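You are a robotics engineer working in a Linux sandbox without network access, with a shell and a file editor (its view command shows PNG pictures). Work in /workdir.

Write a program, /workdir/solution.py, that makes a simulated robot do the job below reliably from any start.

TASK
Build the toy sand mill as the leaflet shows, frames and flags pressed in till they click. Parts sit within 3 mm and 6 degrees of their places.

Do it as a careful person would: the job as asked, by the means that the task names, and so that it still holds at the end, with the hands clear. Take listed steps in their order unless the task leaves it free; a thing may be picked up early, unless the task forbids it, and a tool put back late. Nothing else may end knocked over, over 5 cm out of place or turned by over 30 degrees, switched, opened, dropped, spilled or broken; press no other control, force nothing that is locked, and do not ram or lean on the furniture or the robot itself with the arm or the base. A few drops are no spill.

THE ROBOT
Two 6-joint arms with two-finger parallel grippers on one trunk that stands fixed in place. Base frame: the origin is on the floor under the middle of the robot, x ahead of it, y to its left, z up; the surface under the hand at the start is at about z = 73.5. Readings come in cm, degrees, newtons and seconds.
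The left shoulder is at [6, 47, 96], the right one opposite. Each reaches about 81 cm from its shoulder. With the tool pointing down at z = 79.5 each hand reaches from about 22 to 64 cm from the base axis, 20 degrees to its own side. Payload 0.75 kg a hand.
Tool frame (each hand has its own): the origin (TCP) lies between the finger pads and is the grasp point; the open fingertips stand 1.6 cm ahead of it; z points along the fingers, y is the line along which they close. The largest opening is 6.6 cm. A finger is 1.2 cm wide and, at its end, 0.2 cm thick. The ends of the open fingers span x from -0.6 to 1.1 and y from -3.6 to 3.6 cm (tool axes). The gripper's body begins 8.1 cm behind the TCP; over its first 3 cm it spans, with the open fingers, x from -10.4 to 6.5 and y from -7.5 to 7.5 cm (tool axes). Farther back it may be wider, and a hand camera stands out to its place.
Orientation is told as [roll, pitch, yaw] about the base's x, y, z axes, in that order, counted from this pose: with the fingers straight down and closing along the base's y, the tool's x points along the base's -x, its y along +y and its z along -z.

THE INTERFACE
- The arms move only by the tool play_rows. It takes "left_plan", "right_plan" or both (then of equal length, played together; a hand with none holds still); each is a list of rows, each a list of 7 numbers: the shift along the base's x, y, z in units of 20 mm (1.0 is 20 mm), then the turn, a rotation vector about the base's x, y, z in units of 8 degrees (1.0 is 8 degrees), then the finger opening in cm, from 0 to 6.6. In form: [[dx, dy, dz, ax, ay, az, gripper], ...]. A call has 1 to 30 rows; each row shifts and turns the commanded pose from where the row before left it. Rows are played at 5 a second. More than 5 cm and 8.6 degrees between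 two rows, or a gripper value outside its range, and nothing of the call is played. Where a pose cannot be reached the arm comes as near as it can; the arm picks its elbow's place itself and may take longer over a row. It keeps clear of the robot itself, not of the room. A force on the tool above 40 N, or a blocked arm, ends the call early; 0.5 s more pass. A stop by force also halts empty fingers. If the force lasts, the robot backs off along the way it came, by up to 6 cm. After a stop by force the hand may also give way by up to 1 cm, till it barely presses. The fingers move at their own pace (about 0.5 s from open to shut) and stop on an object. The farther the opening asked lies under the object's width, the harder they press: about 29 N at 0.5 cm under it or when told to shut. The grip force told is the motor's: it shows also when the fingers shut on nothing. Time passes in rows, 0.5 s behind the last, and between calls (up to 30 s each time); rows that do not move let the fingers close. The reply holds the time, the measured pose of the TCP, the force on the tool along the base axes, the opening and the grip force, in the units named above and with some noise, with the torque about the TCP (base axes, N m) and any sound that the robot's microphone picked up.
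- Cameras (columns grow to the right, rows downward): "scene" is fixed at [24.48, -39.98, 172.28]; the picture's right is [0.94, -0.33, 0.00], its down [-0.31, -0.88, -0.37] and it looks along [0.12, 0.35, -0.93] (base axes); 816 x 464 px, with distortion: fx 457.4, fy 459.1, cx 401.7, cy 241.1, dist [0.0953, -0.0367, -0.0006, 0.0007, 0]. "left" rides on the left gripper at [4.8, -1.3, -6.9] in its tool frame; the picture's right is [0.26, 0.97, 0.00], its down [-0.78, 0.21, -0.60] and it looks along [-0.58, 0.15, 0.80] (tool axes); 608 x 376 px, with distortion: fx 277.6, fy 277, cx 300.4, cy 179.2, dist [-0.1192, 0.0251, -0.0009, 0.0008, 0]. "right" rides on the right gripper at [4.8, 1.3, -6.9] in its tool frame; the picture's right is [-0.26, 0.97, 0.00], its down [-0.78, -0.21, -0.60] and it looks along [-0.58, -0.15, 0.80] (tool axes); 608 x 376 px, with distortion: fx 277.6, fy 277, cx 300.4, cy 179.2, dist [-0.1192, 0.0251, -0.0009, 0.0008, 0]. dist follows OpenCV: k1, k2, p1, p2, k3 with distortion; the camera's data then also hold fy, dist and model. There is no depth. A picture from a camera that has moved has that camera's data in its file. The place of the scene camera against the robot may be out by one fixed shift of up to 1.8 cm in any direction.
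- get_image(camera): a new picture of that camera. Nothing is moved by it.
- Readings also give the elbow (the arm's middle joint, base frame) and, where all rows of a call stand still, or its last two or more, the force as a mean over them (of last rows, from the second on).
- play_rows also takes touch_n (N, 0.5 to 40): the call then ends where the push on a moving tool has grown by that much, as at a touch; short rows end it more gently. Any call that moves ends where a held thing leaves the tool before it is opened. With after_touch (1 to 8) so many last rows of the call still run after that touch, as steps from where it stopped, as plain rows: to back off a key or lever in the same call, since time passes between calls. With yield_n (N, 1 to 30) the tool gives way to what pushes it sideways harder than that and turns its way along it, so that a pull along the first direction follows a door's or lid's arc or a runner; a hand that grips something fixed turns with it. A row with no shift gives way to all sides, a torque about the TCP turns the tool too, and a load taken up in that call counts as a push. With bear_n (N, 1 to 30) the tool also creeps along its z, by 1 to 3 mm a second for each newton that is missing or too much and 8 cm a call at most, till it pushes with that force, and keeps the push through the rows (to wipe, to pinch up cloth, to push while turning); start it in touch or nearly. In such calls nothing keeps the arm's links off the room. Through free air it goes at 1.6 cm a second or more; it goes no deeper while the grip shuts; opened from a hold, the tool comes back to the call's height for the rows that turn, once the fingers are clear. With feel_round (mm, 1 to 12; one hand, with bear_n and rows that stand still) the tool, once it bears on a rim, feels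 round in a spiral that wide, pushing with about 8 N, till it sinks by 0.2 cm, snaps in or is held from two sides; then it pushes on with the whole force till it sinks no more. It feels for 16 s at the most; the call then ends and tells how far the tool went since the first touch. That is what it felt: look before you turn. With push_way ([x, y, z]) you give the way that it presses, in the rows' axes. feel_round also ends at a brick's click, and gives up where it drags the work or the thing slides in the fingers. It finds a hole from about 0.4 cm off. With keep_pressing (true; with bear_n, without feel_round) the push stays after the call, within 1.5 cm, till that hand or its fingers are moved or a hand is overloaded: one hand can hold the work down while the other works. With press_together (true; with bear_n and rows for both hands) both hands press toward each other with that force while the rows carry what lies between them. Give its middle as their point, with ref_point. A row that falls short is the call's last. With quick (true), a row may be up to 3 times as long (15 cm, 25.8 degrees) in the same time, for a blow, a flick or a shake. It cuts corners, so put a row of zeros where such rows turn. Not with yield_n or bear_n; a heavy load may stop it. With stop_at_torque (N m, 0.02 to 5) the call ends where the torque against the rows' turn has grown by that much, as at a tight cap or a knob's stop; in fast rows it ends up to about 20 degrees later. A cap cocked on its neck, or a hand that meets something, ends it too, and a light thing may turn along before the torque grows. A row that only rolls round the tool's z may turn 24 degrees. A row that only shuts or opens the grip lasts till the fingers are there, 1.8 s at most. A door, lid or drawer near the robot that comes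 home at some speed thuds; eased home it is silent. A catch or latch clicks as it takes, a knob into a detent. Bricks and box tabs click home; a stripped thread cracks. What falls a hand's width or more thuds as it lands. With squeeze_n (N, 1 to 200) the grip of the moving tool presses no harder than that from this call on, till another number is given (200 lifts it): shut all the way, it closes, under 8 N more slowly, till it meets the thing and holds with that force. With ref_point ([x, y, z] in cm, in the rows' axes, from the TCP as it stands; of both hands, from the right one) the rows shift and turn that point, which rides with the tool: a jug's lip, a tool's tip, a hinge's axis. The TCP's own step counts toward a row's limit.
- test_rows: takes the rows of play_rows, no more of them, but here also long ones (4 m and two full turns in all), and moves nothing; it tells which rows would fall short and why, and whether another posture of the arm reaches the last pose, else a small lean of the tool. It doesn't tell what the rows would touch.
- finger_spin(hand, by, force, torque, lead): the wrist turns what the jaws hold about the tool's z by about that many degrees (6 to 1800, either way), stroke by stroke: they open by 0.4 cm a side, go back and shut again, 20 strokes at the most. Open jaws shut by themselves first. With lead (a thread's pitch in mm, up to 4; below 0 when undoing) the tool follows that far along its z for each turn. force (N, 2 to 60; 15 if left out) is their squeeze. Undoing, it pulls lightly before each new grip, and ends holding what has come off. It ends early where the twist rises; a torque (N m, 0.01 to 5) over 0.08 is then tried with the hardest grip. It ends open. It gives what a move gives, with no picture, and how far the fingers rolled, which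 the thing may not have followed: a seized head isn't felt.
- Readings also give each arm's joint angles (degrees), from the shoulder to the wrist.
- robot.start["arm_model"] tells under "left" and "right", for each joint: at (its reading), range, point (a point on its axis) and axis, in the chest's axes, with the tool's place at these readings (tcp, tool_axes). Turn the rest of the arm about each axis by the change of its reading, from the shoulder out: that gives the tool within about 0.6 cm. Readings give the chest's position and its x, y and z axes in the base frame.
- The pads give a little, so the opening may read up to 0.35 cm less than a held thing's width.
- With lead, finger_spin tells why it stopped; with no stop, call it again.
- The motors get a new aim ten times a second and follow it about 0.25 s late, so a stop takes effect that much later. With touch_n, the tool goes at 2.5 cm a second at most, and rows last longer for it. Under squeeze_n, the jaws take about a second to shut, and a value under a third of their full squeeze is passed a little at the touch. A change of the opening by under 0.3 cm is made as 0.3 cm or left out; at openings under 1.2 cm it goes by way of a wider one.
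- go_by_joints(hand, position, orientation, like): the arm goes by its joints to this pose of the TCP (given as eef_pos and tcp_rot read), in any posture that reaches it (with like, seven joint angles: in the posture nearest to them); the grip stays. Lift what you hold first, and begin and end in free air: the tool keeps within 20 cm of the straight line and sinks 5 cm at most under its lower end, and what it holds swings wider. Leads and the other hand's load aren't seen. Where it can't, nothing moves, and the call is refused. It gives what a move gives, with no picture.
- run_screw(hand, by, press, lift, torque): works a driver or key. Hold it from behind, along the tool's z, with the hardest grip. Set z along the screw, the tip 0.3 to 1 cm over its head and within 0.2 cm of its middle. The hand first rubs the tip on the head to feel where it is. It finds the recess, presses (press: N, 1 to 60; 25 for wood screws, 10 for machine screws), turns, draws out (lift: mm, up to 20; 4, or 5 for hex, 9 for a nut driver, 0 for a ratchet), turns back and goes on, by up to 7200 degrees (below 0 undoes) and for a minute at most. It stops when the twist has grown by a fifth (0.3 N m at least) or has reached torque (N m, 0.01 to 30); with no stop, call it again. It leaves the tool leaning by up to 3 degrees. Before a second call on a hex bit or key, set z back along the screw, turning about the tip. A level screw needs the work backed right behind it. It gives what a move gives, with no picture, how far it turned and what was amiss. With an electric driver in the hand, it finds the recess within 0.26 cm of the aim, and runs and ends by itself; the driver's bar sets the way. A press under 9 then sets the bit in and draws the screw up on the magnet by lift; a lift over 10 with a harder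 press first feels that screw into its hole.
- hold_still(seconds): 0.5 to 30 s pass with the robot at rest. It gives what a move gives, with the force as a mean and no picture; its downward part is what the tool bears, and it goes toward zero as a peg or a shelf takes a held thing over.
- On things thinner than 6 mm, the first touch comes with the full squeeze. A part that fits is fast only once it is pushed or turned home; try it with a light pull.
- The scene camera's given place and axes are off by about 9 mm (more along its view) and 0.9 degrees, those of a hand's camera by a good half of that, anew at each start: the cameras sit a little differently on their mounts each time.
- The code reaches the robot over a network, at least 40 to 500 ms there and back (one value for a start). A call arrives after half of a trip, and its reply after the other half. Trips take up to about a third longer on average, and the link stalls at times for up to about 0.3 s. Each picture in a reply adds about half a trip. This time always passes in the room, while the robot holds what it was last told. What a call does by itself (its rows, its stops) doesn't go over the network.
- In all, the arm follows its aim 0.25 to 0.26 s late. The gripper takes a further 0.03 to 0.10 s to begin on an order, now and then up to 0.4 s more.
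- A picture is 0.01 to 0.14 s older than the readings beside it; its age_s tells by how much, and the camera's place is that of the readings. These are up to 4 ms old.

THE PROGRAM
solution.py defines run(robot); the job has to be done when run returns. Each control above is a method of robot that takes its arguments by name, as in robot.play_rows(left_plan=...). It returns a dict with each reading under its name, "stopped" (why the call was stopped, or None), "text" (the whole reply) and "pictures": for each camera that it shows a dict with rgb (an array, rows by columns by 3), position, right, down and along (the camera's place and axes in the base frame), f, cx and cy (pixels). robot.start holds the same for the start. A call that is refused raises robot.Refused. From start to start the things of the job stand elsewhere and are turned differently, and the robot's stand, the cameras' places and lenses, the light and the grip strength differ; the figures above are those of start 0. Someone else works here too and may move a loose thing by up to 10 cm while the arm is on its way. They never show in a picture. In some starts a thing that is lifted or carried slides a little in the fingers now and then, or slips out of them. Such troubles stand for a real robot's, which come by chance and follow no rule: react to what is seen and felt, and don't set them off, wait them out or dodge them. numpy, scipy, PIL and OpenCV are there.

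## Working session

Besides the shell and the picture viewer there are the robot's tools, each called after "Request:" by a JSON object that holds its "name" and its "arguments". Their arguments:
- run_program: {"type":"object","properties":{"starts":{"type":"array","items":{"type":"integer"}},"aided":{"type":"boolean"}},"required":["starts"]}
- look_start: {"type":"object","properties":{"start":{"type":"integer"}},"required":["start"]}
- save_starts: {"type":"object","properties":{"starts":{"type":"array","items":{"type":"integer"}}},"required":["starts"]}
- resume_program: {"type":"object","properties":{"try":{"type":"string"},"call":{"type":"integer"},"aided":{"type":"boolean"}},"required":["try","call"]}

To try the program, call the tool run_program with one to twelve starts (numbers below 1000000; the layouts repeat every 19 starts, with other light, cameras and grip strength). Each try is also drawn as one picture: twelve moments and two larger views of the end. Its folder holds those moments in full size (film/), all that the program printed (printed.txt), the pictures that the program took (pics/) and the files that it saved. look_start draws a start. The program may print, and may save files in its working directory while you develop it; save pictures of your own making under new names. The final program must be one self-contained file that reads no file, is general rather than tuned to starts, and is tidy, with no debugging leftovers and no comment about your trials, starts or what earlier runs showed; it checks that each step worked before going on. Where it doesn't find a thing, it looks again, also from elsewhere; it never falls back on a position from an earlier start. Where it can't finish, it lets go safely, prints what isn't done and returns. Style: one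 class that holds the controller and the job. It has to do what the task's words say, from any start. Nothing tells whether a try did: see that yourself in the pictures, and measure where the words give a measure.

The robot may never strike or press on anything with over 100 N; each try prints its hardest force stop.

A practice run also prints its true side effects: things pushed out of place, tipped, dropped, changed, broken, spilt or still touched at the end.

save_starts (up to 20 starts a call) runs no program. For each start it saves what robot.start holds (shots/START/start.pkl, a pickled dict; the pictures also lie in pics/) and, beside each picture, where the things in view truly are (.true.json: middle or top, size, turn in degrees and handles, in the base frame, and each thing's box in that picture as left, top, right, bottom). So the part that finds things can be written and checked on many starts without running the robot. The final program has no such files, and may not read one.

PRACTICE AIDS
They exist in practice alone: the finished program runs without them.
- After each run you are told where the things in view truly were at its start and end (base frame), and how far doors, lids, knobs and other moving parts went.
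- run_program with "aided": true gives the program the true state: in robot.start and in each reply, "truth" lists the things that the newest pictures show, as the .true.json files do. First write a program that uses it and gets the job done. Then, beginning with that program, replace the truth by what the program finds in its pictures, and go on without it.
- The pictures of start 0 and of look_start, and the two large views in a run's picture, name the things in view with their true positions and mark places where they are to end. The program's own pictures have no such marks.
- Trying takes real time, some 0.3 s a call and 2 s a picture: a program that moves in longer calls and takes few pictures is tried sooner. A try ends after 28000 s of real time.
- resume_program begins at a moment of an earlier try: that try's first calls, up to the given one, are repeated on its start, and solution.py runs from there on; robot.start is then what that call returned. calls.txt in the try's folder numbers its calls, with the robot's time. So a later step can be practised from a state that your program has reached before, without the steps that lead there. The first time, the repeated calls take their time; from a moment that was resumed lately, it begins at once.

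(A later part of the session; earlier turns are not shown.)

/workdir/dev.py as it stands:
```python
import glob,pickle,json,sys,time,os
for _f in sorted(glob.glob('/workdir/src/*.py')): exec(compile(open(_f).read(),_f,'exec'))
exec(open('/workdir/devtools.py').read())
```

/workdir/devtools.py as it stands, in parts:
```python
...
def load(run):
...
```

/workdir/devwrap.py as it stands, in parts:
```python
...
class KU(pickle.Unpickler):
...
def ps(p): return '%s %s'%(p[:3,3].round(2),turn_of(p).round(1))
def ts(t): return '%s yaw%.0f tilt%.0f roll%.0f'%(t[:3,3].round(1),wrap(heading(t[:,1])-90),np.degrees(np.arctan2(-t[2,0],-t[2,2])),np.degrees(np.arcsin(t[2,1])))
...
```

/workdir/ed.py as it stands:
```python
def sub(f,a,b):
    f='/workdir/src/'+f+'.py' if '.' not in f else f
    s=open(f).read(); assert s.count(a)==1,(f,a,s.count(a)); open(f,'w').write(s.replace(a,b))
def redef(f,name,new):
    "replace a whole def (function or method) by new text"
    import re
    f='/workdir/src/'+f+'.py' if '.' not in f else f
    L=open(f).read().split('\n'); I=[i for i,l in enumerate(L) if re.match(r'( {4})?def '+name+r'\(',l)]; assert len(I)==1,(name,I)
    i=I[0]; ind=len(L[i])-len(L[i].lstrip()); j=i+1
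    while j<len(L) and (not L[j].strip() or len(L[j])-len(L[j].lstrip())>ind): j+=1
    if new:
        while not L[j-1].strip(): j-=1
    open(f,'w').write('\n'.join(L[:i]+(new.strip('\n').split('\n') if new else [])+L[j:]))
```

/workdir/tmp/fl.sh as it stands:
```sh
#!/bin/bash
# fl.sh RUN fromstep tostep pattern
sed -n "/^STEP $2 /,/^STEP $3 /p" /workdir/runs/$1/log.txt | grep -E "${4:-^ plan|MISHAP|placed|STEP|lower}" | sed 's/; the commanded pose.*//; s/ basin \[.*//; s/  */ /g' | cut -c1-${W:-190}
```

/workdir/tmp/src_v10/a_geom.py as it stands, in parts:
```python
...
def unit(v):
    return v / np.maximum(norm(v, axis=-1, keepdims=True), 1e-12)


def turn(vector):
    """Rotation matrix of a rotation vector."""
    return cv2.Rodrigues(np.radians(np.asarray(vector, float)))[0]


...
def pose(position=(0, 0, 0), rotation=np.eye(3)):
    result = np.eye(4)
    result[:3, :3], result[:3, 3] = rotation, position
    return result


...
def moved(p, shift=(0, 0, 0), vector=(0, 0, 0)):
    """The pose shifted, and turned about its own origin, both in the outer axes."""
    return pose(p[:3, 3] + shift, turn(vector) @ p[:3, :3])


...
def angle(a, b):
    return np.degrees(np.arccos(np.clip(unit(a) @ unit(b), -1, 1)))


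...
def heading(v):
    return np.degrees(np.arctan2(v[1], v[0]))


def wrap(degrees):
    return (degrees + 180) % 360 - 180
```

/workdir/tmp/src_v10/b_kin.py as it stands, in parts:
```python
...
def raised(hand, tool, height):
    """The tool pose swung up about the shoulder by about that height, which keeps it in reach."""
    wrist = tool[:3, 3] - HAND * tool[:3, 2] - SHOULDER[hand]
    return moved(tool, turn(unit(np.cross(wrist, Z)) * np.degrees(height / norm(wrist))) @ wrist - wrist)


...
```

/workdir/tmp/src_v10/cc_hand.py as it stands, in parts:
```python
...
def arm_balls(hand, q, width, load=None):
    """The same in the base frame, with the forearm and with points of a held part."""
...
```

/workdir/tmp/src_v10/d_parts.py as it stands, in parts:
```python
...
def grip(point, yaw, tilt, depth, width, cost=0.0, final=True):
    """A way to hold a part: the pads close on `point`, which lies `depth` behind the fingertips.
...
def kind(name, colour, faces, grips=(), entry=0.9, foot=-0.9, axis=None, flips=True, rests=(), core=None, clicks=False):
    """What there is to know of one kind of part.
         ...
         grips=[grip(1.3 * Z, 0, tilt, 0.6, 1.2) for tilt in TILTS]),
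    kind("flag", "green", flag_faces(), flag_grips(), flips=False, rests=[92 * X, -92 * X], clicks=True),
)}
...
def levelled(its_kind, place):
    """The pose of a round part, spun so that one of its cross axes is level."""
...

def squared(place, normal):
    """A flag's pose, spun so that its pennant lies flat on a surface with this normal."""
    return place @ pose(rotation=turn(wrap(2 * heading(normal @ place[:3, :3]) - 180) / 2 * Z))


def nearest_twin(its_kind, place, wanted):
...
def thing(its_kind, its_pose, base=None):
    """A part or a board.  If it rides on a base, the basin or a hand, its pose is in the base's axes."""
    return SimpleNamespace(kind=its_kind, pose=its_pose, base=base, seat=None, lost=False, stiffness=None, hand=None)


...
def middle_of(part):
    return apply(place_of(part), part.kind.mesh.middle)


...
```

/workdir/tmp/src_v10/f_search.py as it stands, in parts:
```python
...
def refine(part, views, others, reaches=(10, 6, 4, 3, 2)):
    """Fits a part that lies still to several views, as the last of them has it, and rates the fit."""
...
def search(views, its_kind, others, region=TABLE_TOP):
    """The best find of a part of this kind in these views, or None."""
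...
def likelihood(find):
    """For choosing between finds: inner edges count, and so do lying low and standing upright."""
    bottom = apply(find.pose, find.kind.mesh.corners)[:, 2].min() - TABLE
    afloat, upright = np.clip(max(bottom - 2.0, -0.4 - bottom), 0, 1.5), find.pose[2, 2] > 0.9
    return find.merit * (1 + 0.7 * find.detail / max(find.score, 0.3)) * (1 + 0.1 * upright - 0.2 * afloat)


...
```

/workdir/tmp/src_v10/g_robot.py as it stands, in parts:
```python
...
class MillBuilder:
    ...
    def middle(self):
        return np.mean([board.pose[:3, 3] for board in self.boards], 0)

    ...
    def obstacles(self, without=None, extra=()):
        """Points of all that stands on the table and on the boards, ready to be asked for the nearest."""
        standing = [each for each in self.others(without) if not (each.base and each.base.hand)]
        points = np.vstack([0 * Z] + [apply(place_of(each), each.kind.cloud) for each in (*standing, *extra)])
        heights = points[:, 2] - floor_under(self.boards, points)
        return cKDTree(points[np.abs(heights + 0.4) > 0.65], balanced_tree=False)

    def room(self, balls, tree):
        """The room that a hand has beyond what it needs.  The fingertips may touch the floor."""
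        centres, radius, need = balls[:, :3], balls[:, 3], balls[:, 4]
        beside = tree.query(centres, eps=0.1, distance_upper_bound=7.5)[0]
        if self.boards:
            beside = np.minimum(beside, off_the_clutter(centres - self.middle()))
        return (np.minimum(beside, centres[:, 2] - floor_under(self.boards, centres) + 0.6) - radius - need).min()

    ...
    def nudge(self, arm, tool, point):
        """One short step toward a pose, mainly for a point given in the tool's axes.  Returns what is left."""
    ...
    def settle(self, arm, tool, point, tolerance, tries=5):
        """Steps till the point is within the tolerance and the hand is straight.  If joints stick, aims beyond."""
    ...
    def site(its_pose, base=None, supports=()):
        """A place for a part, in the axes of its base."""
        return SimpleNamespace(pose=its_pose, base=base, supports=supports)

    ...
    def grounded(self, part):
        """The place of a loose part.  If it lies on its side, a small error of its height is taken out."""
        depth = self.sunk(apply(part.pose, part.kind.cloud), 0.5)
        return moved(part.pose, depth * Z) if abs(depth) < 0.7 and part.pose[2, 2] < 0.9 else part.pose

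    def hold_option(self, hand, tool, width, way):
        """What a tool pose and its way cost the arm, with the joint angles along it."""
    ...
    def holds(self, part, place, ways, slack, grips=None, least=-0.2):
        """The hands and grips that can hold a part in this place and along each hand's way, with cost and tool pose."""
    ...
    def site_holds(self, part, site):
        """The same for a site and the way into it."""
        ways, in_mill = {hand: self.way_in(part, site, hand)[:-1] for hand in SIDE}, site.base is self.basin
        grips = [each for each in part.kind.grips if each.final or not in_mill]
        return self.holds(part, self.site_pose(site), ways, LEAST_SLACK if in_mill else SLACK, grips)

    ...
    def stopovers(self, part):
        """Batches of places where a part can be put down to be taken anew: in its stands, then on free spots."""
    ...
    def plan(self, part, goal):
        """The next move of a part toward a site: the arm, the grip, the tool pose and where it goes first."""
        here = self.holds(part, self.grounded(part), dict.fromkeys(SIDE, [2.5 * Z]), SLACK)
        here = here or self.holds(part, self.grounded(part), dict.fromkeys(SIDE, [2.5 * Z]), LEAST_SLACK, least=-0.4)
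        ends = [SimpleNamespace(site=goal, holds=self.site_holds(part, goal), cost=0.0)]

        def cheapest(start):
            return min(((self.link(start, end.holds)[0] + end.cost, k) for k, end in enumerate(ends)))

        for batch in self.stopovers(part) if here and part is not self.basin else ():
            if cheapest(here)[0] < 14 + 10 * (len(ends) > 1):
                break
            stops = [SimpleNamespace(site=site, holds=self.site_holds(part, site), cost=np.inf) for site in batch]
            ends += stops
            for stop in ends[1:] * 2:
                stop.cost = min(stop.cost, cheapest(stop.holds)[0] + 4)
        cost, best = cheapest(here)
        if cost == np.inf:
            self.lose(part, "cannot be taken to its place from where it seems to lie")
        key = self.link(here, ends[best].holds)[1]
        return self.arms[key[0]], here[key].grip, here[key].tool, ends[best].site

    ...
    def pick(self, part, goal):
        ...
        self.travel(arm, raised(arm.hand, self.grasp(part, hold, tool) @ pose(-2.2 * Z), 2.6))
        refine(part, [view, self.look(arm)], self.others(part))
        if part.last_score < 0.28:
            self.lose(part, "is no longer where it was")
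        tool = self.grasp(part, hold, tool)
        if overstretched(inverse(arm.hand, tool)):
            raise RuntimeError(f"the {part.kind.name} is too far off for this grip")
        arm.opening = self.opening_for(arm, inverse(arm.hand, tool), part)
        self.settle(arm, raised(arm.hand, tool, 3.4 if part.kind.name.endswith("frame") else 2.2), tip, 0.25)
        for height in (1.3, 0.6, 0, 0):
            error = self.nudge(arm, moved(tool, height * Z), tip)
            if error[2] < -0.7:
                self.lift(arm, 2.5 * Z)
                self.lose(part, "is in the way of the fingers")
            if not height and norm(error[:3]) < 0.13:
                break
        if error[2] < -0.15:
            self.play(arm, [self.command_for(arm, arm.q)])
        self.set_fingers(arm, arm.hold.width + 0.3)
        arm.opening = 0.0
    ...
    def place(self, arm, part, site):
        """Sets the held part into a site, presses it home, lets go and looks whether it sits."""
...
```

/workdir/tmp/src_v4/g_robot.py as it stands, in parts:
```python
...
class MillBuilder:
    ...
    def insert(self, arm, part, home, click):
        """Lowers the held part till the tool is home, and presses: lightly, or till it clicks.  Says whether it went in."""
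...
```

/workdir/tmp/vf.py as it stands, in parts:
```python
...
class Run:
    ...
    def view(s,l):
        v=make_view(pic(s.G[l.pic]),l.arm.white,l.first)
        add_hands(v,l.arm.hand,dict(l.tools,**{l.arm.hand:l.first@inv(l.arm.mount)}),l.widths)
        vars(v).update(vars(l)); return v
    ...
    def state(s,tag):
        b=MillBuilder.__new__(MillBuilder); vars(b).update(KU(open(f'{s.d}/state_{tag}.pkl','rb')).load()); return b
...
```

```bash
cd /workdir && W=190 tmp/fl.sh 028_start123 10 11 'plan|fit' | head -16; cat tmp/vf.py; sed -n 1,225p src/f_search.py
```

```text
 plan [586 t946 cpu196] flag [ 36.77 -47.79 74.95] right [ 38. -47.4 75.7] yaw-113 tilt-24 roll0 w 0.6 via [10. 4.2 2.1] [ -0. -0. -135.]
 fit#127 flag s0.75 n88 [ 0.03 0.14 0.23 -2.01 -3.38 1.5 ] | views [0.75]
 fit#128 flag s0.75 n89 [ 0.03 0.13 0.23 -1.99 -3.09 1.42] | views [0.75]
 plan [588 t960 cpu203] flag [ 38.57 -48.28 75.38] right [ 38. -47.2 75.6] yaw-112 tilt-26 roll-0 w 0.6 via [10. 4.2 2.1] [ 0. 0. 180.]
 fit#129 flag s0.54 n63 [-0.08 -0.15 -0.44 -1.41 4.32 -0.56] | views [0.54]
 fit#130 flag s0.52 n61 [-0.14 -0.13 -0.48 -1.68 3.38 0.38] | views [0.52]
 plan [590 t968 cpu204] flag [ 38.08 -46.69 77.61] right [ 38. -46.3 81.9] yaw-113 tilt18 roll3 w 0.2 direct
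 fit#131 flag s0.67 n49 [ 0.06 -0.34 0. -2.4 -0.77 -0.27] | views [0.67]
 fit#132 flag s0.64 n43 [ 0. -0.47 0. -3.42 -0.21 -0.24] | views [0.64]
 fit#133 flag s0.38 n63 [ 0.07 -0.35 0. -1.64 0.43 0.08] | views [0.62 0.21]
 fit#134 flag s0.62 n72 [-0.11 -0.05 -0.05 -1.66 -0.44 0.97] | views [0.62]
 fit#135 flag s0.78 n91 [-0.11 0.01 0.14 0.66 1.59 -0.03] | views [0.78]
 plan [600 t989 cpu215] flag [ 38.6 -48.34 75.22] right [ 38. -47.2 75.6] yaw-111 tilt-25 roll-0 w 0.6 via [10. 4.2 2.1] [ 0. 0. 180.]
 fit#136 flag s0.55 n64 [-0.08 -0.14 -0.38 -2.59 2.6 -0.57] | views [0.55]
 fit#137 flag s0.56 n65 [-0.13 -0.12 -0.38 -2.32 3.64 -0.39] | views [0.56]
 plan [602 t997 cpu216] flag [ 39.09 -44.02 77.58] right [ 39.1 -43.3 81.9] yaw67 tilt-1 roll-4 w 0.2 direct
import sys; sys.path.insert(0,'/workdir')
from dev import *
exec(open('/workdir/devwrap.py').read())
class Refused(Exception): pass
import __main__; __main__.Refused=Refused
class Run:
    def __init__(s,run):
        s.d=glob.glob(f'/workdir/runs/{run}')[0]; s.R=load(s.d); s.G=[r for r in s.R if r[0]=='get_image']; s.off=[]; s.f=open(s.d+'/fits.pkl','rb')
        try:
            while True: o=s.f.tell(); KU(s.f).load(); s.off.append(o)
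        except Exception: pass
    def view(s,l):
        v=make_view(pic(s.G[l.pic]),l.arm.white,l.first)
        add_hands(v,l.arm.hand,dict(l.tools,**{l.arm.hand:l.first@inv(l.arm.mount)}),l.widths)
        vars(v).update(vars(l)); return v
    def fit(s,k):
        s.f.seek(s.off[k]); n,L,parts,a=KU(s.f).load(); return [s.view(l) for l in L],parts,a
    def state(s,tag):
        b=MillBuilder.__new__(MillBuilder); vars(b).update(KU(open(f'{s.d}/state_{tag}.pkl','rb')).load()); return b
if __name__=='__main__':
    ims=[]; size=int(os.environ.get('S',400)); cols=int(os.environ.get('C',4))
    for a in sys.argv[1:]:
        if '_' in a: r=Run(a); continue
        V,P,A=r.fit(int(a.strip('br')))
        if 'b' not in a: fit(V,P,*A); print(a,P[-1].kind.name,'%.2f'%P[-1].score,ps(place_of(P[-1],V[-1])))
        for v in V: ims.append(draw(v,P,size,None if os.environ.get('ALL') else [P[-1]],a+v.arm.hand[0],int(os.environ.get('PAD',15)),raw='r' in a))
    sheet(ims,min(cols,len(ims)))
# ------------------------------------------------------------------------------------ search
# Parts are looked for in a plan of the table: columns go along x, rows along y.

CELL, PLAN_LEVEL, PLAN_CORNER, PLAN_SIZE = 0.2, TABLE + 1.2, np.array([10.0, -70.0]), (360, 680)
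TABLE_TOP = np.array([[18.0, -64.0], [69.0, 58.0]])     # Where a part can lie within the arms' reach.


def cells_of(view, points):
    """Where in the plan the camera sees these points."""
    rays = points - view.pose[:3, 3]
    flat = view.pose[:2, 3] + rays[:, :2] * (PLAN_LEVEL - view.pose[2, 3]) / np.minimum(rays[:, 2:], -1)
    return (flat - PLAN_CORNER) / CELL


def silhouette(view, shape, place, flatten, canvas):
    """Draws a mesh filled on the canvas; `flatten` takes its points there."""
    corners = np.round(16 * flatten(apply(place, shape.corners))).astype(np.int32)
    for face in np.flatnonzero(((apply(inv(place), view.pose[:3, 3]) - shape.anchors) * shape.normals).sum(1) > 0):
        cv2.fillPoly(canvas, [corners[shape.cuts[face]:shape.cuts[face + 1]]], 1, shift=4)
    return canvas


def cover(view, parts):
    """The pixels that these parts take."""
    canvas = np.zeros_like(view.blocked)
    for part in parts:
        if apply(inv(view.pose), middle_of(part))[2] > 3:
            silhouette(view, part.kind.mesh, place_of(part, view), lambda points: pixels_of(view, points), canvas)
    return canvas


def evidence(view, colour, others, level, pure=False):
    """The pixels that show a colour to this level, and those in which nothing else is in the way."""
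    in_the_way = [other for other in others if other.kind.colour not in ("wood", "blue")]
    hidden = np.maximum(view.blocked, cv2.dilate(cover(view, in_the_way), np.ones((5, 5))))
    if colour in ("wood", "blue"):
        hidden = np.max([hidden] + [colour_mask(view, plastic, True) for plastic in PLASTICS], 0)
    mask = soft(colour_mask(view, colour, pure) - level, 0.1)
    alike = cover(view, [other for other in others if other.kind.colour in ALIKE.get(colour, (colour,))])
    mask *= 1 - np.maximum(view.blocked, cv2.dilate(alike, np.ones((5, 5))))
    return mask, np.maximum(1 - hidden, mask)


def overlap(view, part, others):
    """How well a part's silhouette agrees with its colour in a view, and the share of it that is in sight."""
    shape, level = cover(view, [part]), 0.5
    if part.kind.colour == "white" and shape.any():
        level = max(0.8 * float(np.percentile(colour_mask(view, "white")[shape > 0], 60)), level)
    mask, free = evidence(view, part.kind.colour, others, level)
    both, around = (shape * mask).sum(), (cv2.dilate(shape, np.ones((11, 11))) * mask).sum()
    inside = in_picture(view, pixels_of(view, apply(place_of(part, view), part.kind.cloud[::5])), 0).mean()
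    return both / ((shape * free).sum() + around - both + 1), inside * (shape * free).sum() / (shape.sum() + 1)


def resting_poses(its_kind, step):
    """Ways in which a part may lie on the table at x = y = 0, each with the number of its rest."""
    for number, rest in enumerate(its_kind.rests):
        level = norm(rest) % 180 == 0
        yaws = range(0, 180 if level and its_kind.flips else 360, 360 if level and its_kind.axis is Z else step)
        for yaw in range(-24, 25, 6) if its_kind.colour == "wood" else yaws:
            rotation = turn(yaw * Z) @ turn(rest)
            yield number, pose((TABLE - (its_kind.mesh.corners @ rotation[2]).min()) * Z, rotation)


def has_hole(patch):
    contours = cv2.findContours(patch.astype(np.uint8), cv2.RETR_LIST, cv2.CHAIN_APPROX_SIMPLE)[0]
    return any(1 < cv2.contourArea(contour) * CELL ** 2 < 7 for contour in contours)


def patches(view, its_kind, others, region):
    """Patches of a kind's colour, each as the plan of the colour, the plan of what is in sight, and its cell.

    White is common in the room, so it is tried at many levels, and only patches with a hole count.
    """
    grid = np.stack(np.meshgrid(*(np.arange(2, size, 5) for size in PLAN_SIZE)), -1) * CELL + PLAN_CORNER
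    pixels = pixels_of(view, np.dstack([grid, np.full(grid.shape[:2], PLAN_LEVEL)]))
    pixels = cv2.resize(pixels.astype(np.float32), PLAN_SIZE)
    size = np.prod(np.sort(its_kind.mesh.high - its_kind.mesh.low)[1:]) / CELL ** 2
    white = its_kind.colour == "white"
    least, most = (0.4 * size, 1.8 * size) if white else (0.08 * size, 4 * size)
    for level in np.arange(0.6, 1.4, 0.13).tolist() if white else (0.5,):
        mask, free = (cv2.remap(image, pixels, None, cv2.INTER_LINEAR)
                      for image in evidence(view, its_kind.colour, others, level, True))
        _, labels, stats, middles = cv2.connectedComponentsWithStats((mask > 0.5).astype(np.uint8))
        areas = stats[:, cv2.CC_STAT_AREA]
        for label in np.flatnonzero((least < areas) & (areas < most)):
            spot = np.r_[middles[label] * CELL + PLAN_CORNER, PLAN_LEVEL]
            if (spot[:2] < region[0]).any() or (spot[:2] > region[1]).any() or angle(view.pose[:3, 3] - spot, Z) > 50:
                continue
            if not white or has_hole(labels == label):
                yield mask, free, middles[label].round()


def guesses(view, its_kind, others, region):
    """Poses at which a part of this kind would explain a patch of its colour."""
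    shape, half = its_kind.mesh, 22
    cells = max(0.68 * norm(shape.high - shape.low) / CELL / half, 1)     # Of the plan, to one of the template.
    for mask, free, cell in patches(view, its_kind, others, region):
        spot = np.r_[cell * CELL + PLAN_CORNER, PLAN_LEVEL]
        window, flags = np.c_[cells * np.eye(2), cell - 1.5 * half * cells], cv2.WARP_INVERSE_MAP | cv2.INTER_LINEAR
        colour, sight = (cv2.warpAffine(image, window, (3 * half + 1,) * 2, flags=flags) for image in (mask, free))

        def flatten(points, middle=cell):
            return 3 * ((cells_of(view, points) - middle) / cells + half) + 1

        for rest, place in resting_poses(its_kind, 12):
            centre, ray = apply(place, shape.middle), view.pose[:3, 3] - spot
            place = moved(place, spot + ray * (centre[2] + 0.7 - spot[2]) / ray[2] - centre)
            form = silhouette(view, shape, place, flatten, np.zeros((6 * half + 3,) * 2, np.float32))
            form = cv2.resize(form, (2 * half + 1,) * 2, interpolation=cv2.INTER_AREA)
            both, seen, around = (cv2.matchTemplate(image, template, cv2.TM_CCORR) for image, template in (
                (colour, form), (sight, form), (colour, cv2.dilate(form, np.ones((7, 7))))))
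            _, merit, _, where = cv2.minMaxLoc(both / (0.8 * seen + 0.2 * form.sum() + around - both))
            place = moved(place, np.r_[(np.array(where) - half / 2) * cells * CELL, 0])
            yield SimpleNamespace(merit=merit, pose=place, rest=rest, view=view)


def refine(part, views, others, reaches=(10, 6, 4, 3, 2)):
    """Fits a part that lies still to several views, as the last of them has it, and rates the fit."""
    views = [copy(view) for view in views]
    for view in views[:-1]:
        loosen(view, 0.12, 0.35)
    loosen(part, 1.0, 10)
    boards = [other for other in others if other.kind.colour == "wood"]
    fit(views, [part], reaches, 2.5 if part.kind.grips else 5.0, boards)
    agreement, in_sight = np.array([overlap(view, part, others) for view in views]).T
    part.merit = part.score * (agreement @ in_sight) / max(in_sight.sum(), 0.8)
    part.last_score = views[-1].score
    if part.kind.name == "flag" and part.pose[2, 2] < 0.7:
        part.pose = squared(part.pose, Z)


def fit_held(part, view):
    """Finds how a part sits in the fingers.  It can slide, roll, and swing about the line along which they close."""
    pads, finds = pose(0.7 * FINGERTIP * Z), []
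    for by in (0, -18, 18, -36, 36):
        find = thing(part.kind, pads @ pose(rotation=turn(by * Y)) @ inv(pads) @ part.pose, part.base)
        loosen(find, (0.4, 0.15, 0.4), 8)
        fit([view], [find], (24, 16, 10, 6, 4, 3, 2))
        find.merit = (0.3 + find.score) * overlap(view, find, [])[0] - abs(by) / 500
        finds.append(find)
        if find.score > 0.7 and find.merit > 0.6:
            break
    best = max(finds, key=lambda each: each.merit)
    part.pose, part.merit = best.pose, best.merit


def shift_to_fit(view, parts, point, reach):
    """The shift across a view, up to about `reach` cm at a point, that lays these parts best on their colours."""
    scale = apply(inv(view.pose), point)[2] / view.focal
    return view.pose[:3, :2] @ (scale * best_shift(view, visible_edges(view, parts), 2 * (reach / abs(scale[0]) // 2)))


def fit_site(views, base, group, part):
    """Fits a base, its group and a part near it.  The last view is trusted; the pose of one before it is not.

    The round parts are centred over the basin, so for them it counts how the play adds up with the height.
    """
    point, free, finds = middle_of(part), (*views, *group, part), []
    for view in views[:-1]:
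        view.pose = moved(view.pose, -shift_to_fit(view, group, point, 2.2))
    starts, shift = [each.pose for each in free], shift_to_fit(views[-1], group, point, 1.4)
    for by in (0 * Z, shift) if norm(shift) > 0.25 else (0 * Z,):
        for each, start in zip(free, starts):
            each.pose = moved(start, by * any(each is other for other in (*views[:-1], base)))
        for view in views[:-1]:
            loosen(view, 0.4, 0.7)
        for each in group:
            if each.seat is not None:
                play = 0.08 + 0.02 * each.seat[2, 3] * (part.kind.axis is Z)
                loosen(each, (play, play, 0.04), 0.7, nearest_twin(each.kind, each.seat, each.pose))
        level = pose((*base.pose[:2, 3], TABLE), turn(heading(base.pose[:, 0]) * Z))
        loosen(base, (0.5, 0.5, 0.35), (0.6, 0.6, 4), level)
        loosen(part, 0.3, 5)
        fit(views, group + [part], (12, 7, 4, 3, 2, 1.5), 3.0)
        merit = sum(view.support * (1 + 0.7 * view.detail / max(view.score, 0.1)) for view in views)
        finds.append((merit, [(each.pose, each.score) for each in free]))
    for each, result in zip(free, max(finds, key=lambda find: find[0])[1]):
        each.pose, each.score = result


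def search(views, its_kind, others, region=TABLE_TOP):
    """The best find of a part of this kind in these views, or None."""
    tried, finds = [], []
    options = [guess for view in views for guess in guesses(view, its_kind, others, region)]
    options.sort(key=lambda guess: -guess.merit)
    for guess in options:
        if guess.merit < max(0.35, options[0].merit - 0.25):
            break
        rivals = [misfit(its_kind, guess.pose, other.pose) for other in tried if other.rest == guess.rest]
        if len(rivals) > 2 or any(shift < 1.5 and rotation < 20 for shift, rotation in rivals):
            continue
        tried.append(guess)
        part = thing(its_kind, guess.pose)
        refine(part, [guess.view], others, (24, 16) * (its_kind.colour in ("wood", "blue")) + (10, 6, 4, 3, 2))
        sights = sorted(((overlap(view, part, others)[1], k) for k, view in enumerate(views) if view is not guess.view))
        more = [views[k] for in_sight, k in sights[-3:] if in_sight > 0.5]
        if more:
            refine(part, more + [guess.view], others)
        finds.append((part, more + [guess.view]))
    for view in views:
        view.masks.clear()
    return best_spin(*max(finds, key=lambda find: likelihood(find[0])), others) if finds else None


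def best_spin(find, views, others):
    """A find or, of a flag, a better one that is turned about its pole."""
    spins = range(30, 360, 30) if find.kind.name == "flag" and find.merit < 0.7 else ()
    spun = [thing(find.kind, find.pose @ pose(rotation=turn(by * Z))) for by in spins]
    for each in spun:
        refine(each, views, others)
    return max([find] + [each for each in spun if each.merit > 1.1 * find.merit], key=lambda each: each.merit)


def likelihood(find):
    """For choosing between finds: inner edges count, and so do lying low and standing upright."""
    bottom = apply(find.pose, find.kind.mesh.corners)[:, 2].min() - TABLE
    afloat, upright = np.clip(max(bottom - 2.0, -0.4 - bottom), 0, 1.5), find.pose[2, 2] > 0.9
    return find.merit * (1 + 0.7 * find.detail / max(find.score, 0.3)) * (1 + 0.1 * upright - 0.2 * afloat)


def convincing(find):
    return find is not None and find.merit > 0.33 and find.detail > 0
```

```bash
cd /workdir && S=400 C=3 PAD=40 python tmp/vf.py 028_start123 127r 129r 131r 127 129 131
```

```text
127r flag 0.75 [ 38.9  -45.11  74.18] [-22.5 -95.3 133. ]
129r flag 0.54 [ 38.81 -45.11  74.08] [ 71.5 -11.2 -21.7]
131r flag 0.67 [ 37.84 -47.83  74.27] [-4.  -3.1 66.6]
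127 flag 0.75 [ 38.9  -45.11  74.18] [-22.5 -95.3 133. ]
129 flag 0.54 [ 38.81 -45.11  74.08] [ 71.5 -11.2 -21.7]
131 flag 0.67 [ 37.84 -47.83  74.27] [-4.  -3.1 66.6]
```

View /workdir/tmp/m.png

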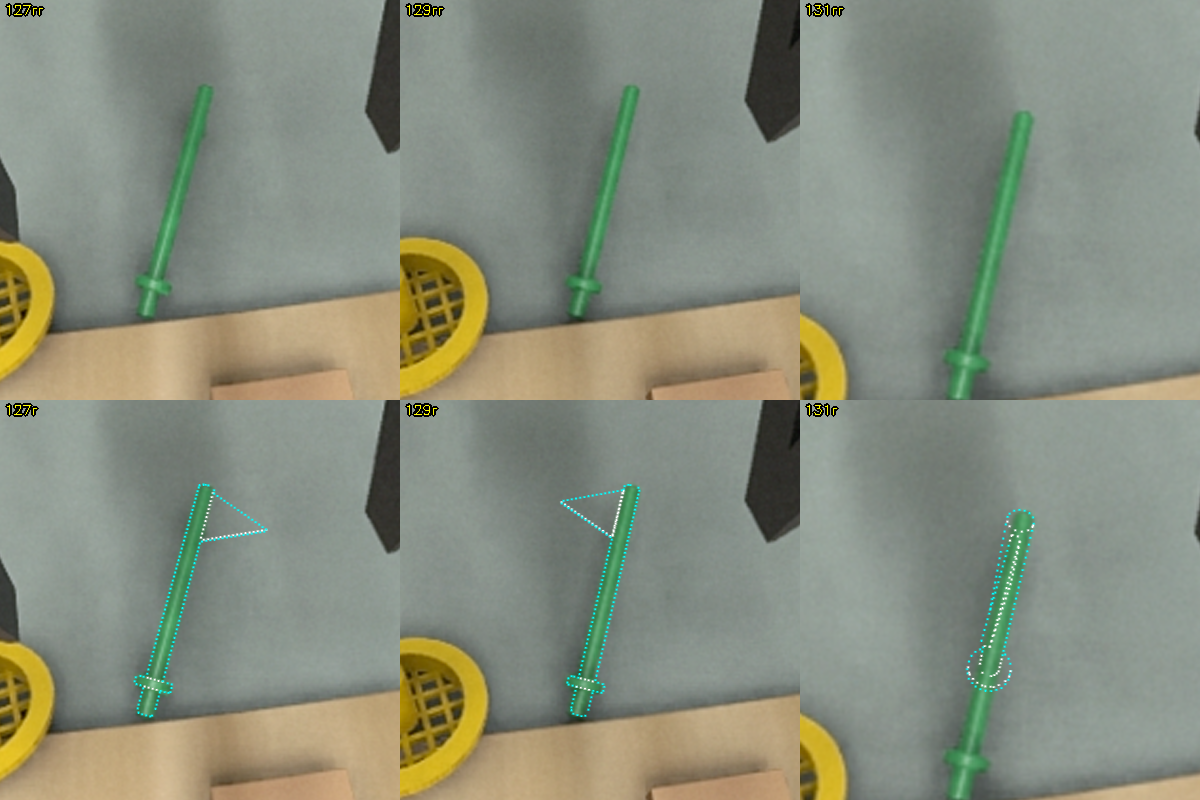

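```bash
cd /workdir && cat > tmp/e42.py <<'E'
from ed import *
sub('d_parts','''rests=[92 * X, -92 * X], clicks=True)''','''rests=[92 * X, -92 * X, 75 * Y], clicks=True)''')
redef('d_parts','squared','''
def squared(place, normal):
    """A flag's pose, spun so that its pennant lies flat on a surface.  If it stands on edge, always to one side."""
    return place @ pose(rotation=turn((wrap(2 * heading(normal @ place[:3, :3]) - 240) / 2 + 30) * Z))
''')
sub('g_robot','''        self.settle(arm, raised(arm.hand, tool, 3.4 if part.kind.name.endswith("frame") else 2.2), tip, 0.25)
        for height in (1.3, 0.6, 0, 0):
            error = self.nudge(arm, moved(tool, height * Z), tip)
''','''        up, top = unit(Z - tool[2, 1] * tool[:3, 1]), 3.4 if part.kind.name.endswith("frame") else 2.2
        self.settle(arm, raised(arm.hand, moved(tool, top * (up - Z)), top), tip, 0.25)
        for height in (1.3, 0.6, 0, 0):
            error = self.nudge(arm, moved(tool, height * up), tip)
''')
E
PYTHONPATH=. python tmp/e42.py; cat > tmp/t43.py <<'E'
import sys; sys.path.insert(0,'/workdir/tmp')
from vf import *
for run in sys.argv[1:]:
    r=Run(run); s=r.state('step9'); last=None
    for k in range(len(r.off)):
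        r.f.seek(r.off[k]); n,L,parts,a=KU(r.f).load()
        p=parts[-1]
        if p.kind.name!='flag' or len(L)>1 or len(parts)>1 or p.base or n==last: continue
        last=n; v=r.view(L[0]); m=middle_of(p)
        others=[t for t in s.things if not(t.kind.name=='flag' and (norm(middle_of(t)-m)<5 or n>0))]
        t0=time.time(); f=search([v],p.kind,others,m[:2]+[[-5],[5]])
        q=thing(p.kind,p.pose); refine(q,[v],others)
        print(run,k,'own %.2f'%likelihood(q),middle_of(q),round(angle(q.pose[:3,2],Z)),'| rival',f and ('%.2f'%likelihood(f),middle_of(f),round(angle(f.pose[:3,2],Z))),'%.1fs'%(time.time()-t0))
E
python tmp/t43.py 028_start123 028_start127 024_start28
```

```text
028_start123 104 own 1.02 [ 57.79 -31.78  74.73] 75 | rival ('0.91', array([ 57.71, -31.74,  74.94]), 71) 1.0s
028_start123 108 own 0.82 [ 57.69 -31.71  74.68] 83 | rival ('0.78', array([ 57.64, -31.7 ,  74.77]), 85) 0.8s
028_start123 110 own 0.87 [ 57.63 -31.71  74.81] 83 | rival ('0.87', array([ 57.63, -31.69,  74.85]), 84) 0.6s
028_start123 118 own 1.02 [ 54.3  -28.8   78.92] 1 | rival ('1.01', array([ 54.3 , -28.78,  78.88]), 1) 0.4s
028_start123 120 own 0.97 [ 54.26 -28.86  79.03] 1 | rival ('1.01', array([ 54.28, -28.77,  78.86]), 1) 0.4s
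028_start123 127 own 0.53 [ 36.81 -47.66  75.21] 72 | rival ('0.94', array([ 38.57, -48.25,  75.45]), 75) 0.5s
028_start123 129 own 0.41 [ 38.54 -48.39  75.11] 72 | rival ('0.84', array([ 36.79, -47.69,  75.12]), 72) 1.0s
028_start123 131 own 0.67 [ 37.96 -46.87  77.57] 5 | rival ('0.74', array([ 39.02, -44.02,  77.56]), 5) 0.9s
028_start123 134 own 0.49 [ 36.83 -47.65  75.19] 72 | rival ('0.81', array([ 38.58, -48.29,  75.33]), 75) 0.5s
028_start123 136 own 0.42 [ 38.54 -48.42  75.02] 71 | rival ('0.84', array([ 38.6 , -48.25,  75.45]), 75) 0.7s
028_start123 138 own 0.03 [ 38.84 -44.4   77.55] 3 | rival ('0.94', array([ 38.57, -48.3 ,  75.  ]), 75) 0.5s
028_start123 140 own 0.52 [ 36.82 -47.64  75.25] 72 | rival ('0.98', array([ 38.58, -48.31,  75.36]), 74) 0.5s
028_start123 142 own 0.47 [ 36.78 -47.5   74.91] 73 | rival ('0.98', array([ 38.53, -48.22,  74.95]), 73) 0.6s
028_start123 144 own 0.54 [ 36.85 -47.7   75.18] 73 | rival ('0.97', array([ 38.61, -48.37,  75.26]), 74) 0.6s
028_start123 146 own 0.41 [ 38.54 -48.39  75.13] 71 | rival ('0.71', array([ 38.56, -48.35,  75.25]), 73) 1.1s
028_start123 148 own 0.03 [ 38.98 -44.45  77.58] 1 | rival ('0.93', array([ 38.56, -48.29,  74.99]), 75) 0.6s
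028_start123 150 own 0.72 [ 36.93 -47.72  74.95] 77 | rival ('0.86', array([ 38.69, -48.31,  75.02]), 76) 0.5s
028_start123 152 own 0.53 [ 36.81 -47.61  75.29] 74 | rival ('0.92', array([ 38.57, -48.29,  75.36]), 75) 0.5s
028_start123 154 own 0.42 [ 38.55 -48.41  75.07] 70 | rival ('0.76', array([ 38.56, -48.37,  75.16]), 72) 0.6s
028_start123 156 own 0.04 [ 38.66 -43.89  77.53] 8 | rival ('0.95', array([ 38.55, -48.27,  74.99]), 74) 0.6s
028_start123 158 own 0.52 [ 36.85 -47.62  75.23] 73 | rival ('0.83', array([ 38.6 , -48.27,  75.34]), 75) 0.5s
028_start123 160 own 0.44 [ 38.55 -48.41  75.1 ] 72 | rival ('0.83', array([ 36.79, -47.73,  75.06]), 71) 1.1s
028_start123 162 own 0.03 [ 39.04 -44.48  77.58] 1 | rival ('0.97', array([ 38.56, -48.31,  75.  ]), 75) 0.6s
028_start123 164 own 0.56 [ 36.84 -47.68  75.2 ] 72 | rival ('0.98', array([ 38.6 , -48.28,  75.43]), 75) 0.6s
028_start123 166 own 0.49 [ 36.83 -47.48  74.9 ] 73 | rival ('1.01', array([ 38.57, -48.2 ,  74.95]), 73) 0.6s
028_start123 168 own 0.53 [ 36.83 -47.65  75.22] 73 | rival ('0.96', array([ 38.59, -48.28,  75.38]), 74) 0.6s
028_start123 177 own 0.47 [ 53.31 -28.78  78.83] 1 | rival ('1.16', array([ 54.51, -28.92,  78.81]), 1) 0.5s
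028_start123 179 own 0.96 [ 54.29 -28.96  79.04] 0 | rival ('0.97', array([ 54.3 , -28.88,  78.9 ]), 1) 0.7s
028_start127 98 own 0.98 [ 42.67 -27.75  75.09] 95 | rival ('0.91', array([ 42.7 , -27.74,  75.03]), 95) 0.6s
028_start127 105 own 1.09 [ 53.72 -26.95  78.6 ] 1 | rival ('1.13', array([ 53.74, -26.95,  78.57]), 1) 0.6s
028_start127 112 own 0.88 [ 58.63 -13.99  74.74] 76 | rival ('0.95', array([ 58.63, -14.  ,  74.75]), 76) 0.7s
028_start127 121 own 1.08 [ 53.79 -27.2   78.79] 0 | rival ('1.08', array([ 53.84, -27.19,  78.69]), 1) 0.5s
024_start28 77 own 0.69 [ 57.82 -31.78  74.64] 78 | rival ('0.73', array([ 57.78, -31.64,  75.03]), 79) 1.2s
024_start28 84 own 0.45 [ 36.72 -47.35  75.18] 74 | rival ('0.85', array([ 38.5 , -47.9 ,  75.46]), 77) 0.6s
024_start28 86 own 0.51 [ 38.48 -48.06  75.28] 74 | rival ('0.82', array([ 38.48, -48.02,  75.38]), 75) 0.7s
024_start28 98 own 0.70 [ 53.08 -28.02  78.64] 1 | rival ('0.87', array([ 54.26, -26.87,  78.58]), 1) 0.7s
024_start28 101 own 1.21 [ 54.32 -27.06  78.51] 1 | rival ('0.76', array([ 57.54, -25.09,  75.6 ]), 77) 1.5s
```

```bash
cd /workdir && cat > tmp/e43.py <<'E'
from ed import *
redef('d_parts','squared','''
def squared(place, normal):
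    """A flag's pose, spun so that its pennant lies flat on a surface.  If it stands on edge, always to one side."""
    pole = place[:3, 2]
    pennant = unit(np.cross(normal, pole))
    pennant *= np.copysign(1, pennant @ place[:3, 0] + 0.5)
    return pose(place[:3, 3], np.array([pennant, np.cross(pole, pennant), pole]).T)
''')
E
PYTHONPATH=. python tmp/e43.py; python tmp/t43.py 028_start123 | sed -n '6,12p;22p' | cut -c1-130; ls runs/028_start127/state_plan* | tail -12 | tr '\n' ' '; cat > tmp/t44.py <<'E'
import sys; sys.path.insert(0,'/workdir/tmp')
from vf import *
r=Run('028_start127'); s=r.state('plan662'); part=[t for t in s.things if t.kind.name=='funnel'][0]
print(ps(part.pose),part.pose[:3,2],s.middle(),[ (t.kind.name,middle_of(t)) for t in s.things if t.kind.name in('sieve','wheel board')])
place=levelled(part.kind,s.grounded(part)); tree=s.obstacles(part,[thing(part.kind,place)]); out=[]
for g in part.kind.grips:
    for tw in part.kind.twins:
        c,t,J=s.hold_option('right',place@tw@g.tool,6.6,[2.5*Z])
        if c<np.inf: out.append((c,ts(t),ts(g.tool)[-16:],round(s.room(arm_balls('right',J[0],6.6),tree),2)))
for o in sorted(out)[:12]: print(o)
here=s.holds(part, s.grounded(part), dict.fromkeys(SIDE, [2.5 * Z]), SLACK); print(len(here),[ts(h.grip.tool)[-14:] for h in here.values()])
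goal=s.site(pose((0,0,17.8)),s.basin,[t for t in s.things if t.kind.name=='white deck']); print([(k[0],ts(h.grip.tool)[-14:],round(h.cost,1)) for k,h in s.site_holds(part,goal).items()])
for b in s.stopovers(part): print([len(s.site_holds(part,x)) for x in b],[ts(h.grip.tool)[-14:-6] for h in s.site_holds(part,b[0]).values()] if b else '')
E
python tmp/t44.py | cut -c1-420
```

```text
028_start123 127 own 0.53 [ 36.81 -47.66  75.21] 72 | rival ('0.94', array([ 38.57, -48.25,  75.45]), 75) 0.6s
028_start123 129 own 0.41 [ 38.54 -48.39  75.11] 72 | rival ('0.84', array([ 38.55, -48.4 ,  75.12]), 72) 1.1s
028_start123 131 own 0.67 [ 37.96 -46.87  77.57] 5 | rival ('0.74', array([ 39.02, -44.02,  77.56]), 5) 1.0s
028_start123 134 own 0.49 [ 36.83 -47.65  75.19] 72 | rival ('0.81', array([ 38.58, -48.29,  75.33]), 75) 0.6s
028_start123 136 own 0.42 [ 38.54 -48.42  75.02] 71 | rival ('0.84', array([ 38.6 , -48.25,  75.45]), 75) 0.6s
028_start123 138 own 0.03 [ 38.84 -44.4   77.55] 3 | rival ('0.94', array([ 38.57, -48.3 ,  75.  ]), 75) 0.6s
028_start123 140 own 0.52 [ 36.82 -47.64  75.25] 72 | rival ('0.98', array([ 38.58, -48.31,  75.36]), 74) 0.5s
028_start123 160 own 0.44 [ 38.55 -48.41  75.1 ] 72 | rival ('0.83', array([ 38.55, -48.44,  75.06]), 71) 1.0s
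runs/028_start127/state_plan598.pkl runs/028_start127/state_plan637.pkl runs/028_start127/state_plan64.pkl runs/028_start127/state_plan662.pkl runs/028_start127/state_plan668.pkl runs/028_start127/state_plan674.pkl runs/028_start127/state_plan680.pkl runs/028_start127/state_plan686.pkl runs/028_start127/state_plan692.pkl runs/028_start127/state_plan698.pkl runs/028_start127/state_plan704.pkl runs/028_start127/state_plan97.pkl [ 54.75 -38.65  74.51] [43.9 42.3  1.9] [ 0.62 -0.62  0.48] [43.8   3.15 73.45] [('wheel board', array([ 44.2 , -22.31,  75.94])), ('sieve', array([ 38.63, -38.89,  74.89]))]
(np.float64(0.018077785164118294), '[ 57.  -40.9  77.2] yaw-45 tilt-1 roll0', 'aw0 tilt60 roll0', np.float64(-1.17))
(np.float64(0.05402801901183045), '[ 57.2 -41.   77.2] yaw-45 tilt-11 roll0', 'aw0 tilt50 roll0', np.float64(-2.12))
(np.float64(0.0669134413230745), '[ 56.9 -40.8  77.3] yaw-45 tilt9 roll0', 'aw0 tilt70 roll0', np.float64(-0.49))
(np.float64(0.15998663315873057), '[ 57.3 -41.1  77.1] yaw-45 tilt-21 roll0', 'aw0 tilt40 roll0', np.float64(-3.01))
(np.float64(0.23487064101012228), '[ 56.8 -40.7  77.3] yaw-45 tilt19 roll0', 'aw0 tilt80 roll0', np.float64(-0.4))
(np.float64(0.4848558473594827), '[ 56.4 -40.3  77.1] yaw135 tilt-19 roll0', 'w0 tilt-80 roll0', np.float64(-0.59))
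(np.float64(0.546831217880662), '[ 56.3 -40.2  77. ] yaw135 tilt-29 roll0', 'w0 tilt-90 roll0', np.float64(-0.5))
(np.float64(0.5610947485617989), '[ 56.5 -40.4  77.2] yaw135 tilt-9 roll0', 'w0 tilt-70 roll0', np.float64(-1.04))
(np.float64(0.5819463718355582), '[ 56.7 -40.6  77.3] yaw-45 tilt29 roll0', 'aw0 tilt90 roll0', np.float64(-0.38))
(np.float64(0.709558597275418), '[ 56.6 -40.5  77.3] yaw135 tilt1 roll0', 'w0 tilt-60 roll0', np.float64(-1.82))
(np.float64(0.7990273068252545), '[ 56.3 -40.2  76.9] yaw135 tilt-39 roll0', '0 tilt-100 roll0', np.float64(-0.47))
(np.float64(0.8433442945137352), '[ 56.9 -41.1  77.2] yaw-38 tilt-0 roll13', 'aw0 tilt60 roll0', np.float64(-1.35))
0 []
[('left', ' tilt-70 roll0', np.float64(13.9)), ('left', ' tilt-60 roll0', np.float64(7.1)), ('left', ' tilt-50 roll0', np.float64(3.0)), ('left', ' tilt-40 roll0', np.float64(2.6)), ('left', ' tilt-30 roll0', np.float64(2.2)), ('left', ' tilt-20 roll0', np.float64(2.0)), ('left', ' tilt-10 roll0', np.float64(2.5)), ('left', '0 tilt10 roll0', np.float64(1.1)), ('left', '0 tilt20 roll0', np.float64(1.2)), ('left', '0 t
[14] [' tilt-60', ' tilt-50', ' tilt-40', ' tilt-30', ' tilt-20', ' tilt-10', '0 tilt-0', '0 tilt10', '0 tilt20', '0 tilt30', '0 tilt40', '0 tilt50', '0 tilt60', '0 tilt70']
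[9, 12, 12, 15, 16, 17, 14, 14, 3, 6, 5, 10, 15, 15, 11, 9, 0] ['tilt-100', ' tilt-90', ' tilt-80', ' tilt-70', ' tilt-60', ' tilt-50', '0 tilt80', '0 tilt90', ' tilt100']
[21, 15, 19, 19, 21, 19, 21, 21, 15, 10, 12, 13, 14, 13, 16, 16, 0] ['tilt-100', ' tilt-90', ' tilt-80', ' tilt-70', ' tilt-60', ' tilt-50', ' tilt-40', ' tilt-30', ' tilt-20', ' tilt-10', '0 tilt-0', '0 tilt10', '0 tilt20', '0 tilt30', '0 tilt40', '0 tilt50', '0 tilt60', '0 tilt70', '0 tilt80', '0 tilt90', ' tilt100']
[12, 18, 17, 12, 12, 22, 13, 19, 5, 16, 9, 9, 6, 18, 5, 16, 0] [' tilt-90', ' tilt-80', ' tilt-70', ' tilt-60', ' tilt-50', ' tilt-40', '0 tilt50', '0 tilt60', '0 tilt70', '0 tilt80', '0 tilt90', ' tilt100']
[16, 12, 12, 20, 21, 18, 21, 19, 10, 7, 7, 10, 13, 13, 16, 14, 0] ['tilt-100', ' tilt-90', ' tilt-80', ' tilt-70', ' tilt-60', ' tilt-50', ' tilt-40', ' tilt-30', '0 tilt30', '0 tilt40', '0 tilt50', '0 tilt60', '0 tilt70', '0 tilt80', '0 tilt90', ' tilt100']
```

```bash
cd /workdir && cat > tmp/e44.py <<'E'
from ed import *
sub('g_robot','''        here = self.holds(part, self.grounded(part), dict.fromkeys(SIDE, [2.5 * Z]), SLACK)
        here = here or self.holds(part, self.grounded(part), dict.fromkeys(SIDE, [2.5 * Z]), LEAST_SLACK, least=-0.4)
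''','''        place, ways = self.grounded(part), dict.fromkeys(SIDE, [2.5 * Z])
        tight = -min(0.4 + 0.1 * len(self.bad_poses), 1.0)
        here = self.holds(part, place, ways, SLACK) or self.holds(part, place, ways, LEAST_SLACK, least=tight)
''')
E
PYTHONPATH=. python tmp/e44.py; W=200 tmp/fl.sh 028_start121 1 2 'plan|MISHAP|placed|picked|fit|lower| at ' | sed -n '7,75p'
```

```text
MISHAP [103 t165 cpu98] DROP4
 fit#16 red frame s0.85 n130 [ 0.03 -0.03 -0.1 0.54 -0.46 -0.22] | views [0.85]
 fit#17 red frame s0.85 n132 [ 0.03 -0.03 -0.1 0.54 -0.46 -0.23] | views [0.85]
 plan [111 t181 cpu102] red frame [40.97 21.67 76.63] left [37.6 21.6 78.3] yaw-180 tilt-50 roll-0 w 0.8 via [9. 8.7 2.1] [ 0. 0. 90.]
 fit#18 red frame s0.70 n103 [-0.02 0.06 -0.14 0.17 0.33 -0.4 ] | views [0.7]
 fit#19 red frame s0.67 n97 [-0.02 0.06 -0.13 0.17 0.28 -0.41] | views [0.67]
 fit#20 red frame s0.71 n251 [-0.06 -0.38 0.1 -4.54 -0.33 0.6 ] | views [0.6 0.78]
 fit#21 red frame held s0.93 n109 [ 0.51 0.3 0.22 -1.53 1.97 -3.53] | views [0.93]
 picked [124 t199 cpu103] w 0.69 m1.14 [ 0.45 0.25 0.15 -5.04 2.71 -7.11]
 fit#22 red frame held s0.91 n233 [-0.03 0.01 0.01 0.5 0.67 1.01] | base s0.41 [ 0.39 -0.05 0.35 -0.14 0.13 -0.15] | views [0.52 0.82]
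 fit#23 red frame held s0.85 n253 [-0.02 0.01 0.03 -0. 0.04 0.05] | base s0.41 [ 0.05 0. -0.06 -0.14 -0.16 -0.04] | views [0.5 0.73]
 at [ 0.12 -0.11 1.22]
 at [ 0.05 -0.09 1.17]
 at [-0.02 -0.01 1.12]
 at [-0.04 -0. 1.12]
 at [-0.04 -0. 1.13]
 at [-0.03 -0.01 1.15]
 at [ 0.05 -0.02 0.91]
 at [ 0.26 -0.12 0.84]
 at [ 0.27 -0.14 0.83]
 at [ 0.4 -0.2 0.8]
 at [ 0.41 -0.19 0.8 ]
 lower [146 t226 cpu104] False [-0.39 -0.08 0.52]
 fit#24 red frame held s0.87 n251 [ 0.01 0. -0.01 -0.02 0.04 0.01] | base s0.42 [ 0.01 -0.04 0.01 -0.05 0.05 0.05] | views [0.49 0.77]
 fit#25 red frame held s0.89 n257 [-0.02 0.01 0.02 -0.04 -0.08 0.05] | base s0.44 [ 0.03 -0. -0.02 0.17 -0.02 0.12] | views [0.49 0.8 ]
 at [-0. -0.17 1.2 ]
 at [-0.08 -0.11 1.14]
 at [-0.19 -0.01 1.05]
 at [ 0.01 -0.08 1.2 ]
 at [-0.03 -0.02 1.17]
 at [-0.05 -0.01 1.17]
 at [ 0.06 -0.01 0.88]
 at [ 0.18 -0.12 0.83]
 at [ 0.32 -0.19 0.83]
 at [ 0.35 -0.2 0.83]
 lower [164 t242 cpu105] False [-0.56 -0.4 0.55]
 fit#26 red frame held s0.85 n252 [ 0. -0. 0. 0.03 -0.07 -0.01] | base s0.42 [-0.02 0.01 0.01 -0.16 -0.03 -0.19] | views [0.49 0.74]
 fit#27 red frame held s0.88 n215 [ 0.01 -0. -0.01 0.03 0.1 -0.02] | base s0.43 [ 0. -0.04 -0.03 0.14 -0.01 0.15] | views [0.49 0.76]
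 at [ 0.07 -0.01 1.19]
 at [0.02 0.03 1.13]
 at [-0.11 0.06 1.07]
 at [-0.1 0.04 1.14]
 at [ 0.06 -0.06 1.26]
 at [ 0.09 -0.06 1.25]
 at [0.02 0.02 0.9 ]
 at [ 0.21 -0.11 0.84]
 at [ 0.27 -0.14 0.84]
 lower [183 t258 cpu106] False [-0.42 -0.9 -0.05]
 fit#28 red frame held s0.88 n253 [-0.04 -0.01 0.03 0.03 -0.2 -0.21] | base s0.41 [ 0.01 0. -0.01 0.09 0.09 0.08] | views [0.48 0.76]
 fit#29 red frame held s0.89 n257 [ 0. 0. -0. -0.01 0.08 0.11] | base s0.42 [ 0. -0.01 0.01 0.02 -0.04 -0.02] | views [0.48 0.79]
 at [0.05 0.03 1.28]
 at [0.02 0.08 1.2 ]
 at [-0.04 0.07 1.19]
 at [-0. 0.05 1.21]
 at [0.11 0.01 0.85]
 at [ 0.2 -0.05 0.83]
 at [ 0.36 -0.18 0.8 ]
 at [ 0.42 -0.21 0.81]
 lower [199 t272 cpu107] False [-0.2 -0.11 0.41]
 fit#30 red frame held s0.92 n230 [ 0.02 0.03 -0.02 -0.15 0.1 0.23] | base s0.40 [ 0. -0.01 0. -0.05 0.01 0.02] | views [0.49 0.76]
 fit#31 red frame held s0.89 n251 [-0. -0. 0. 0.02 0.01 0.02] | base s0.43 [ 0.03 0.02 -0.02 -0.02 0. -0.05] | views [0.49 0.8 ]
 at [ 0.01 -0.06 1.19]
 at [ 0.09 -0.09 0.94]
 at [ 0.28 -0.16 0.84]
 at [ 0.15 -0.11 0.84]
 lower [211 t281 cpu107] False [-0.35 -0.41 0.28]
 fit#32 red frame held s0.89 n264 [-0.03 -0.04 0.03 0.19 -0.28 -0.44] | base s0.43 [-0.01 -0.02 -0.02 -0.03 -0.08 0.08] | views [0.49 0.79]
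 fit#33 red frame held s0.88 n219 [-0.01 0.01 0.01 -0.02 -0.08 0.02] | base s0.42 [-0.01 -0.01 0.03 0.04 0.14 0.02] | views [0.48 0.77]
 at [-0.02 0.03 1.21]
```

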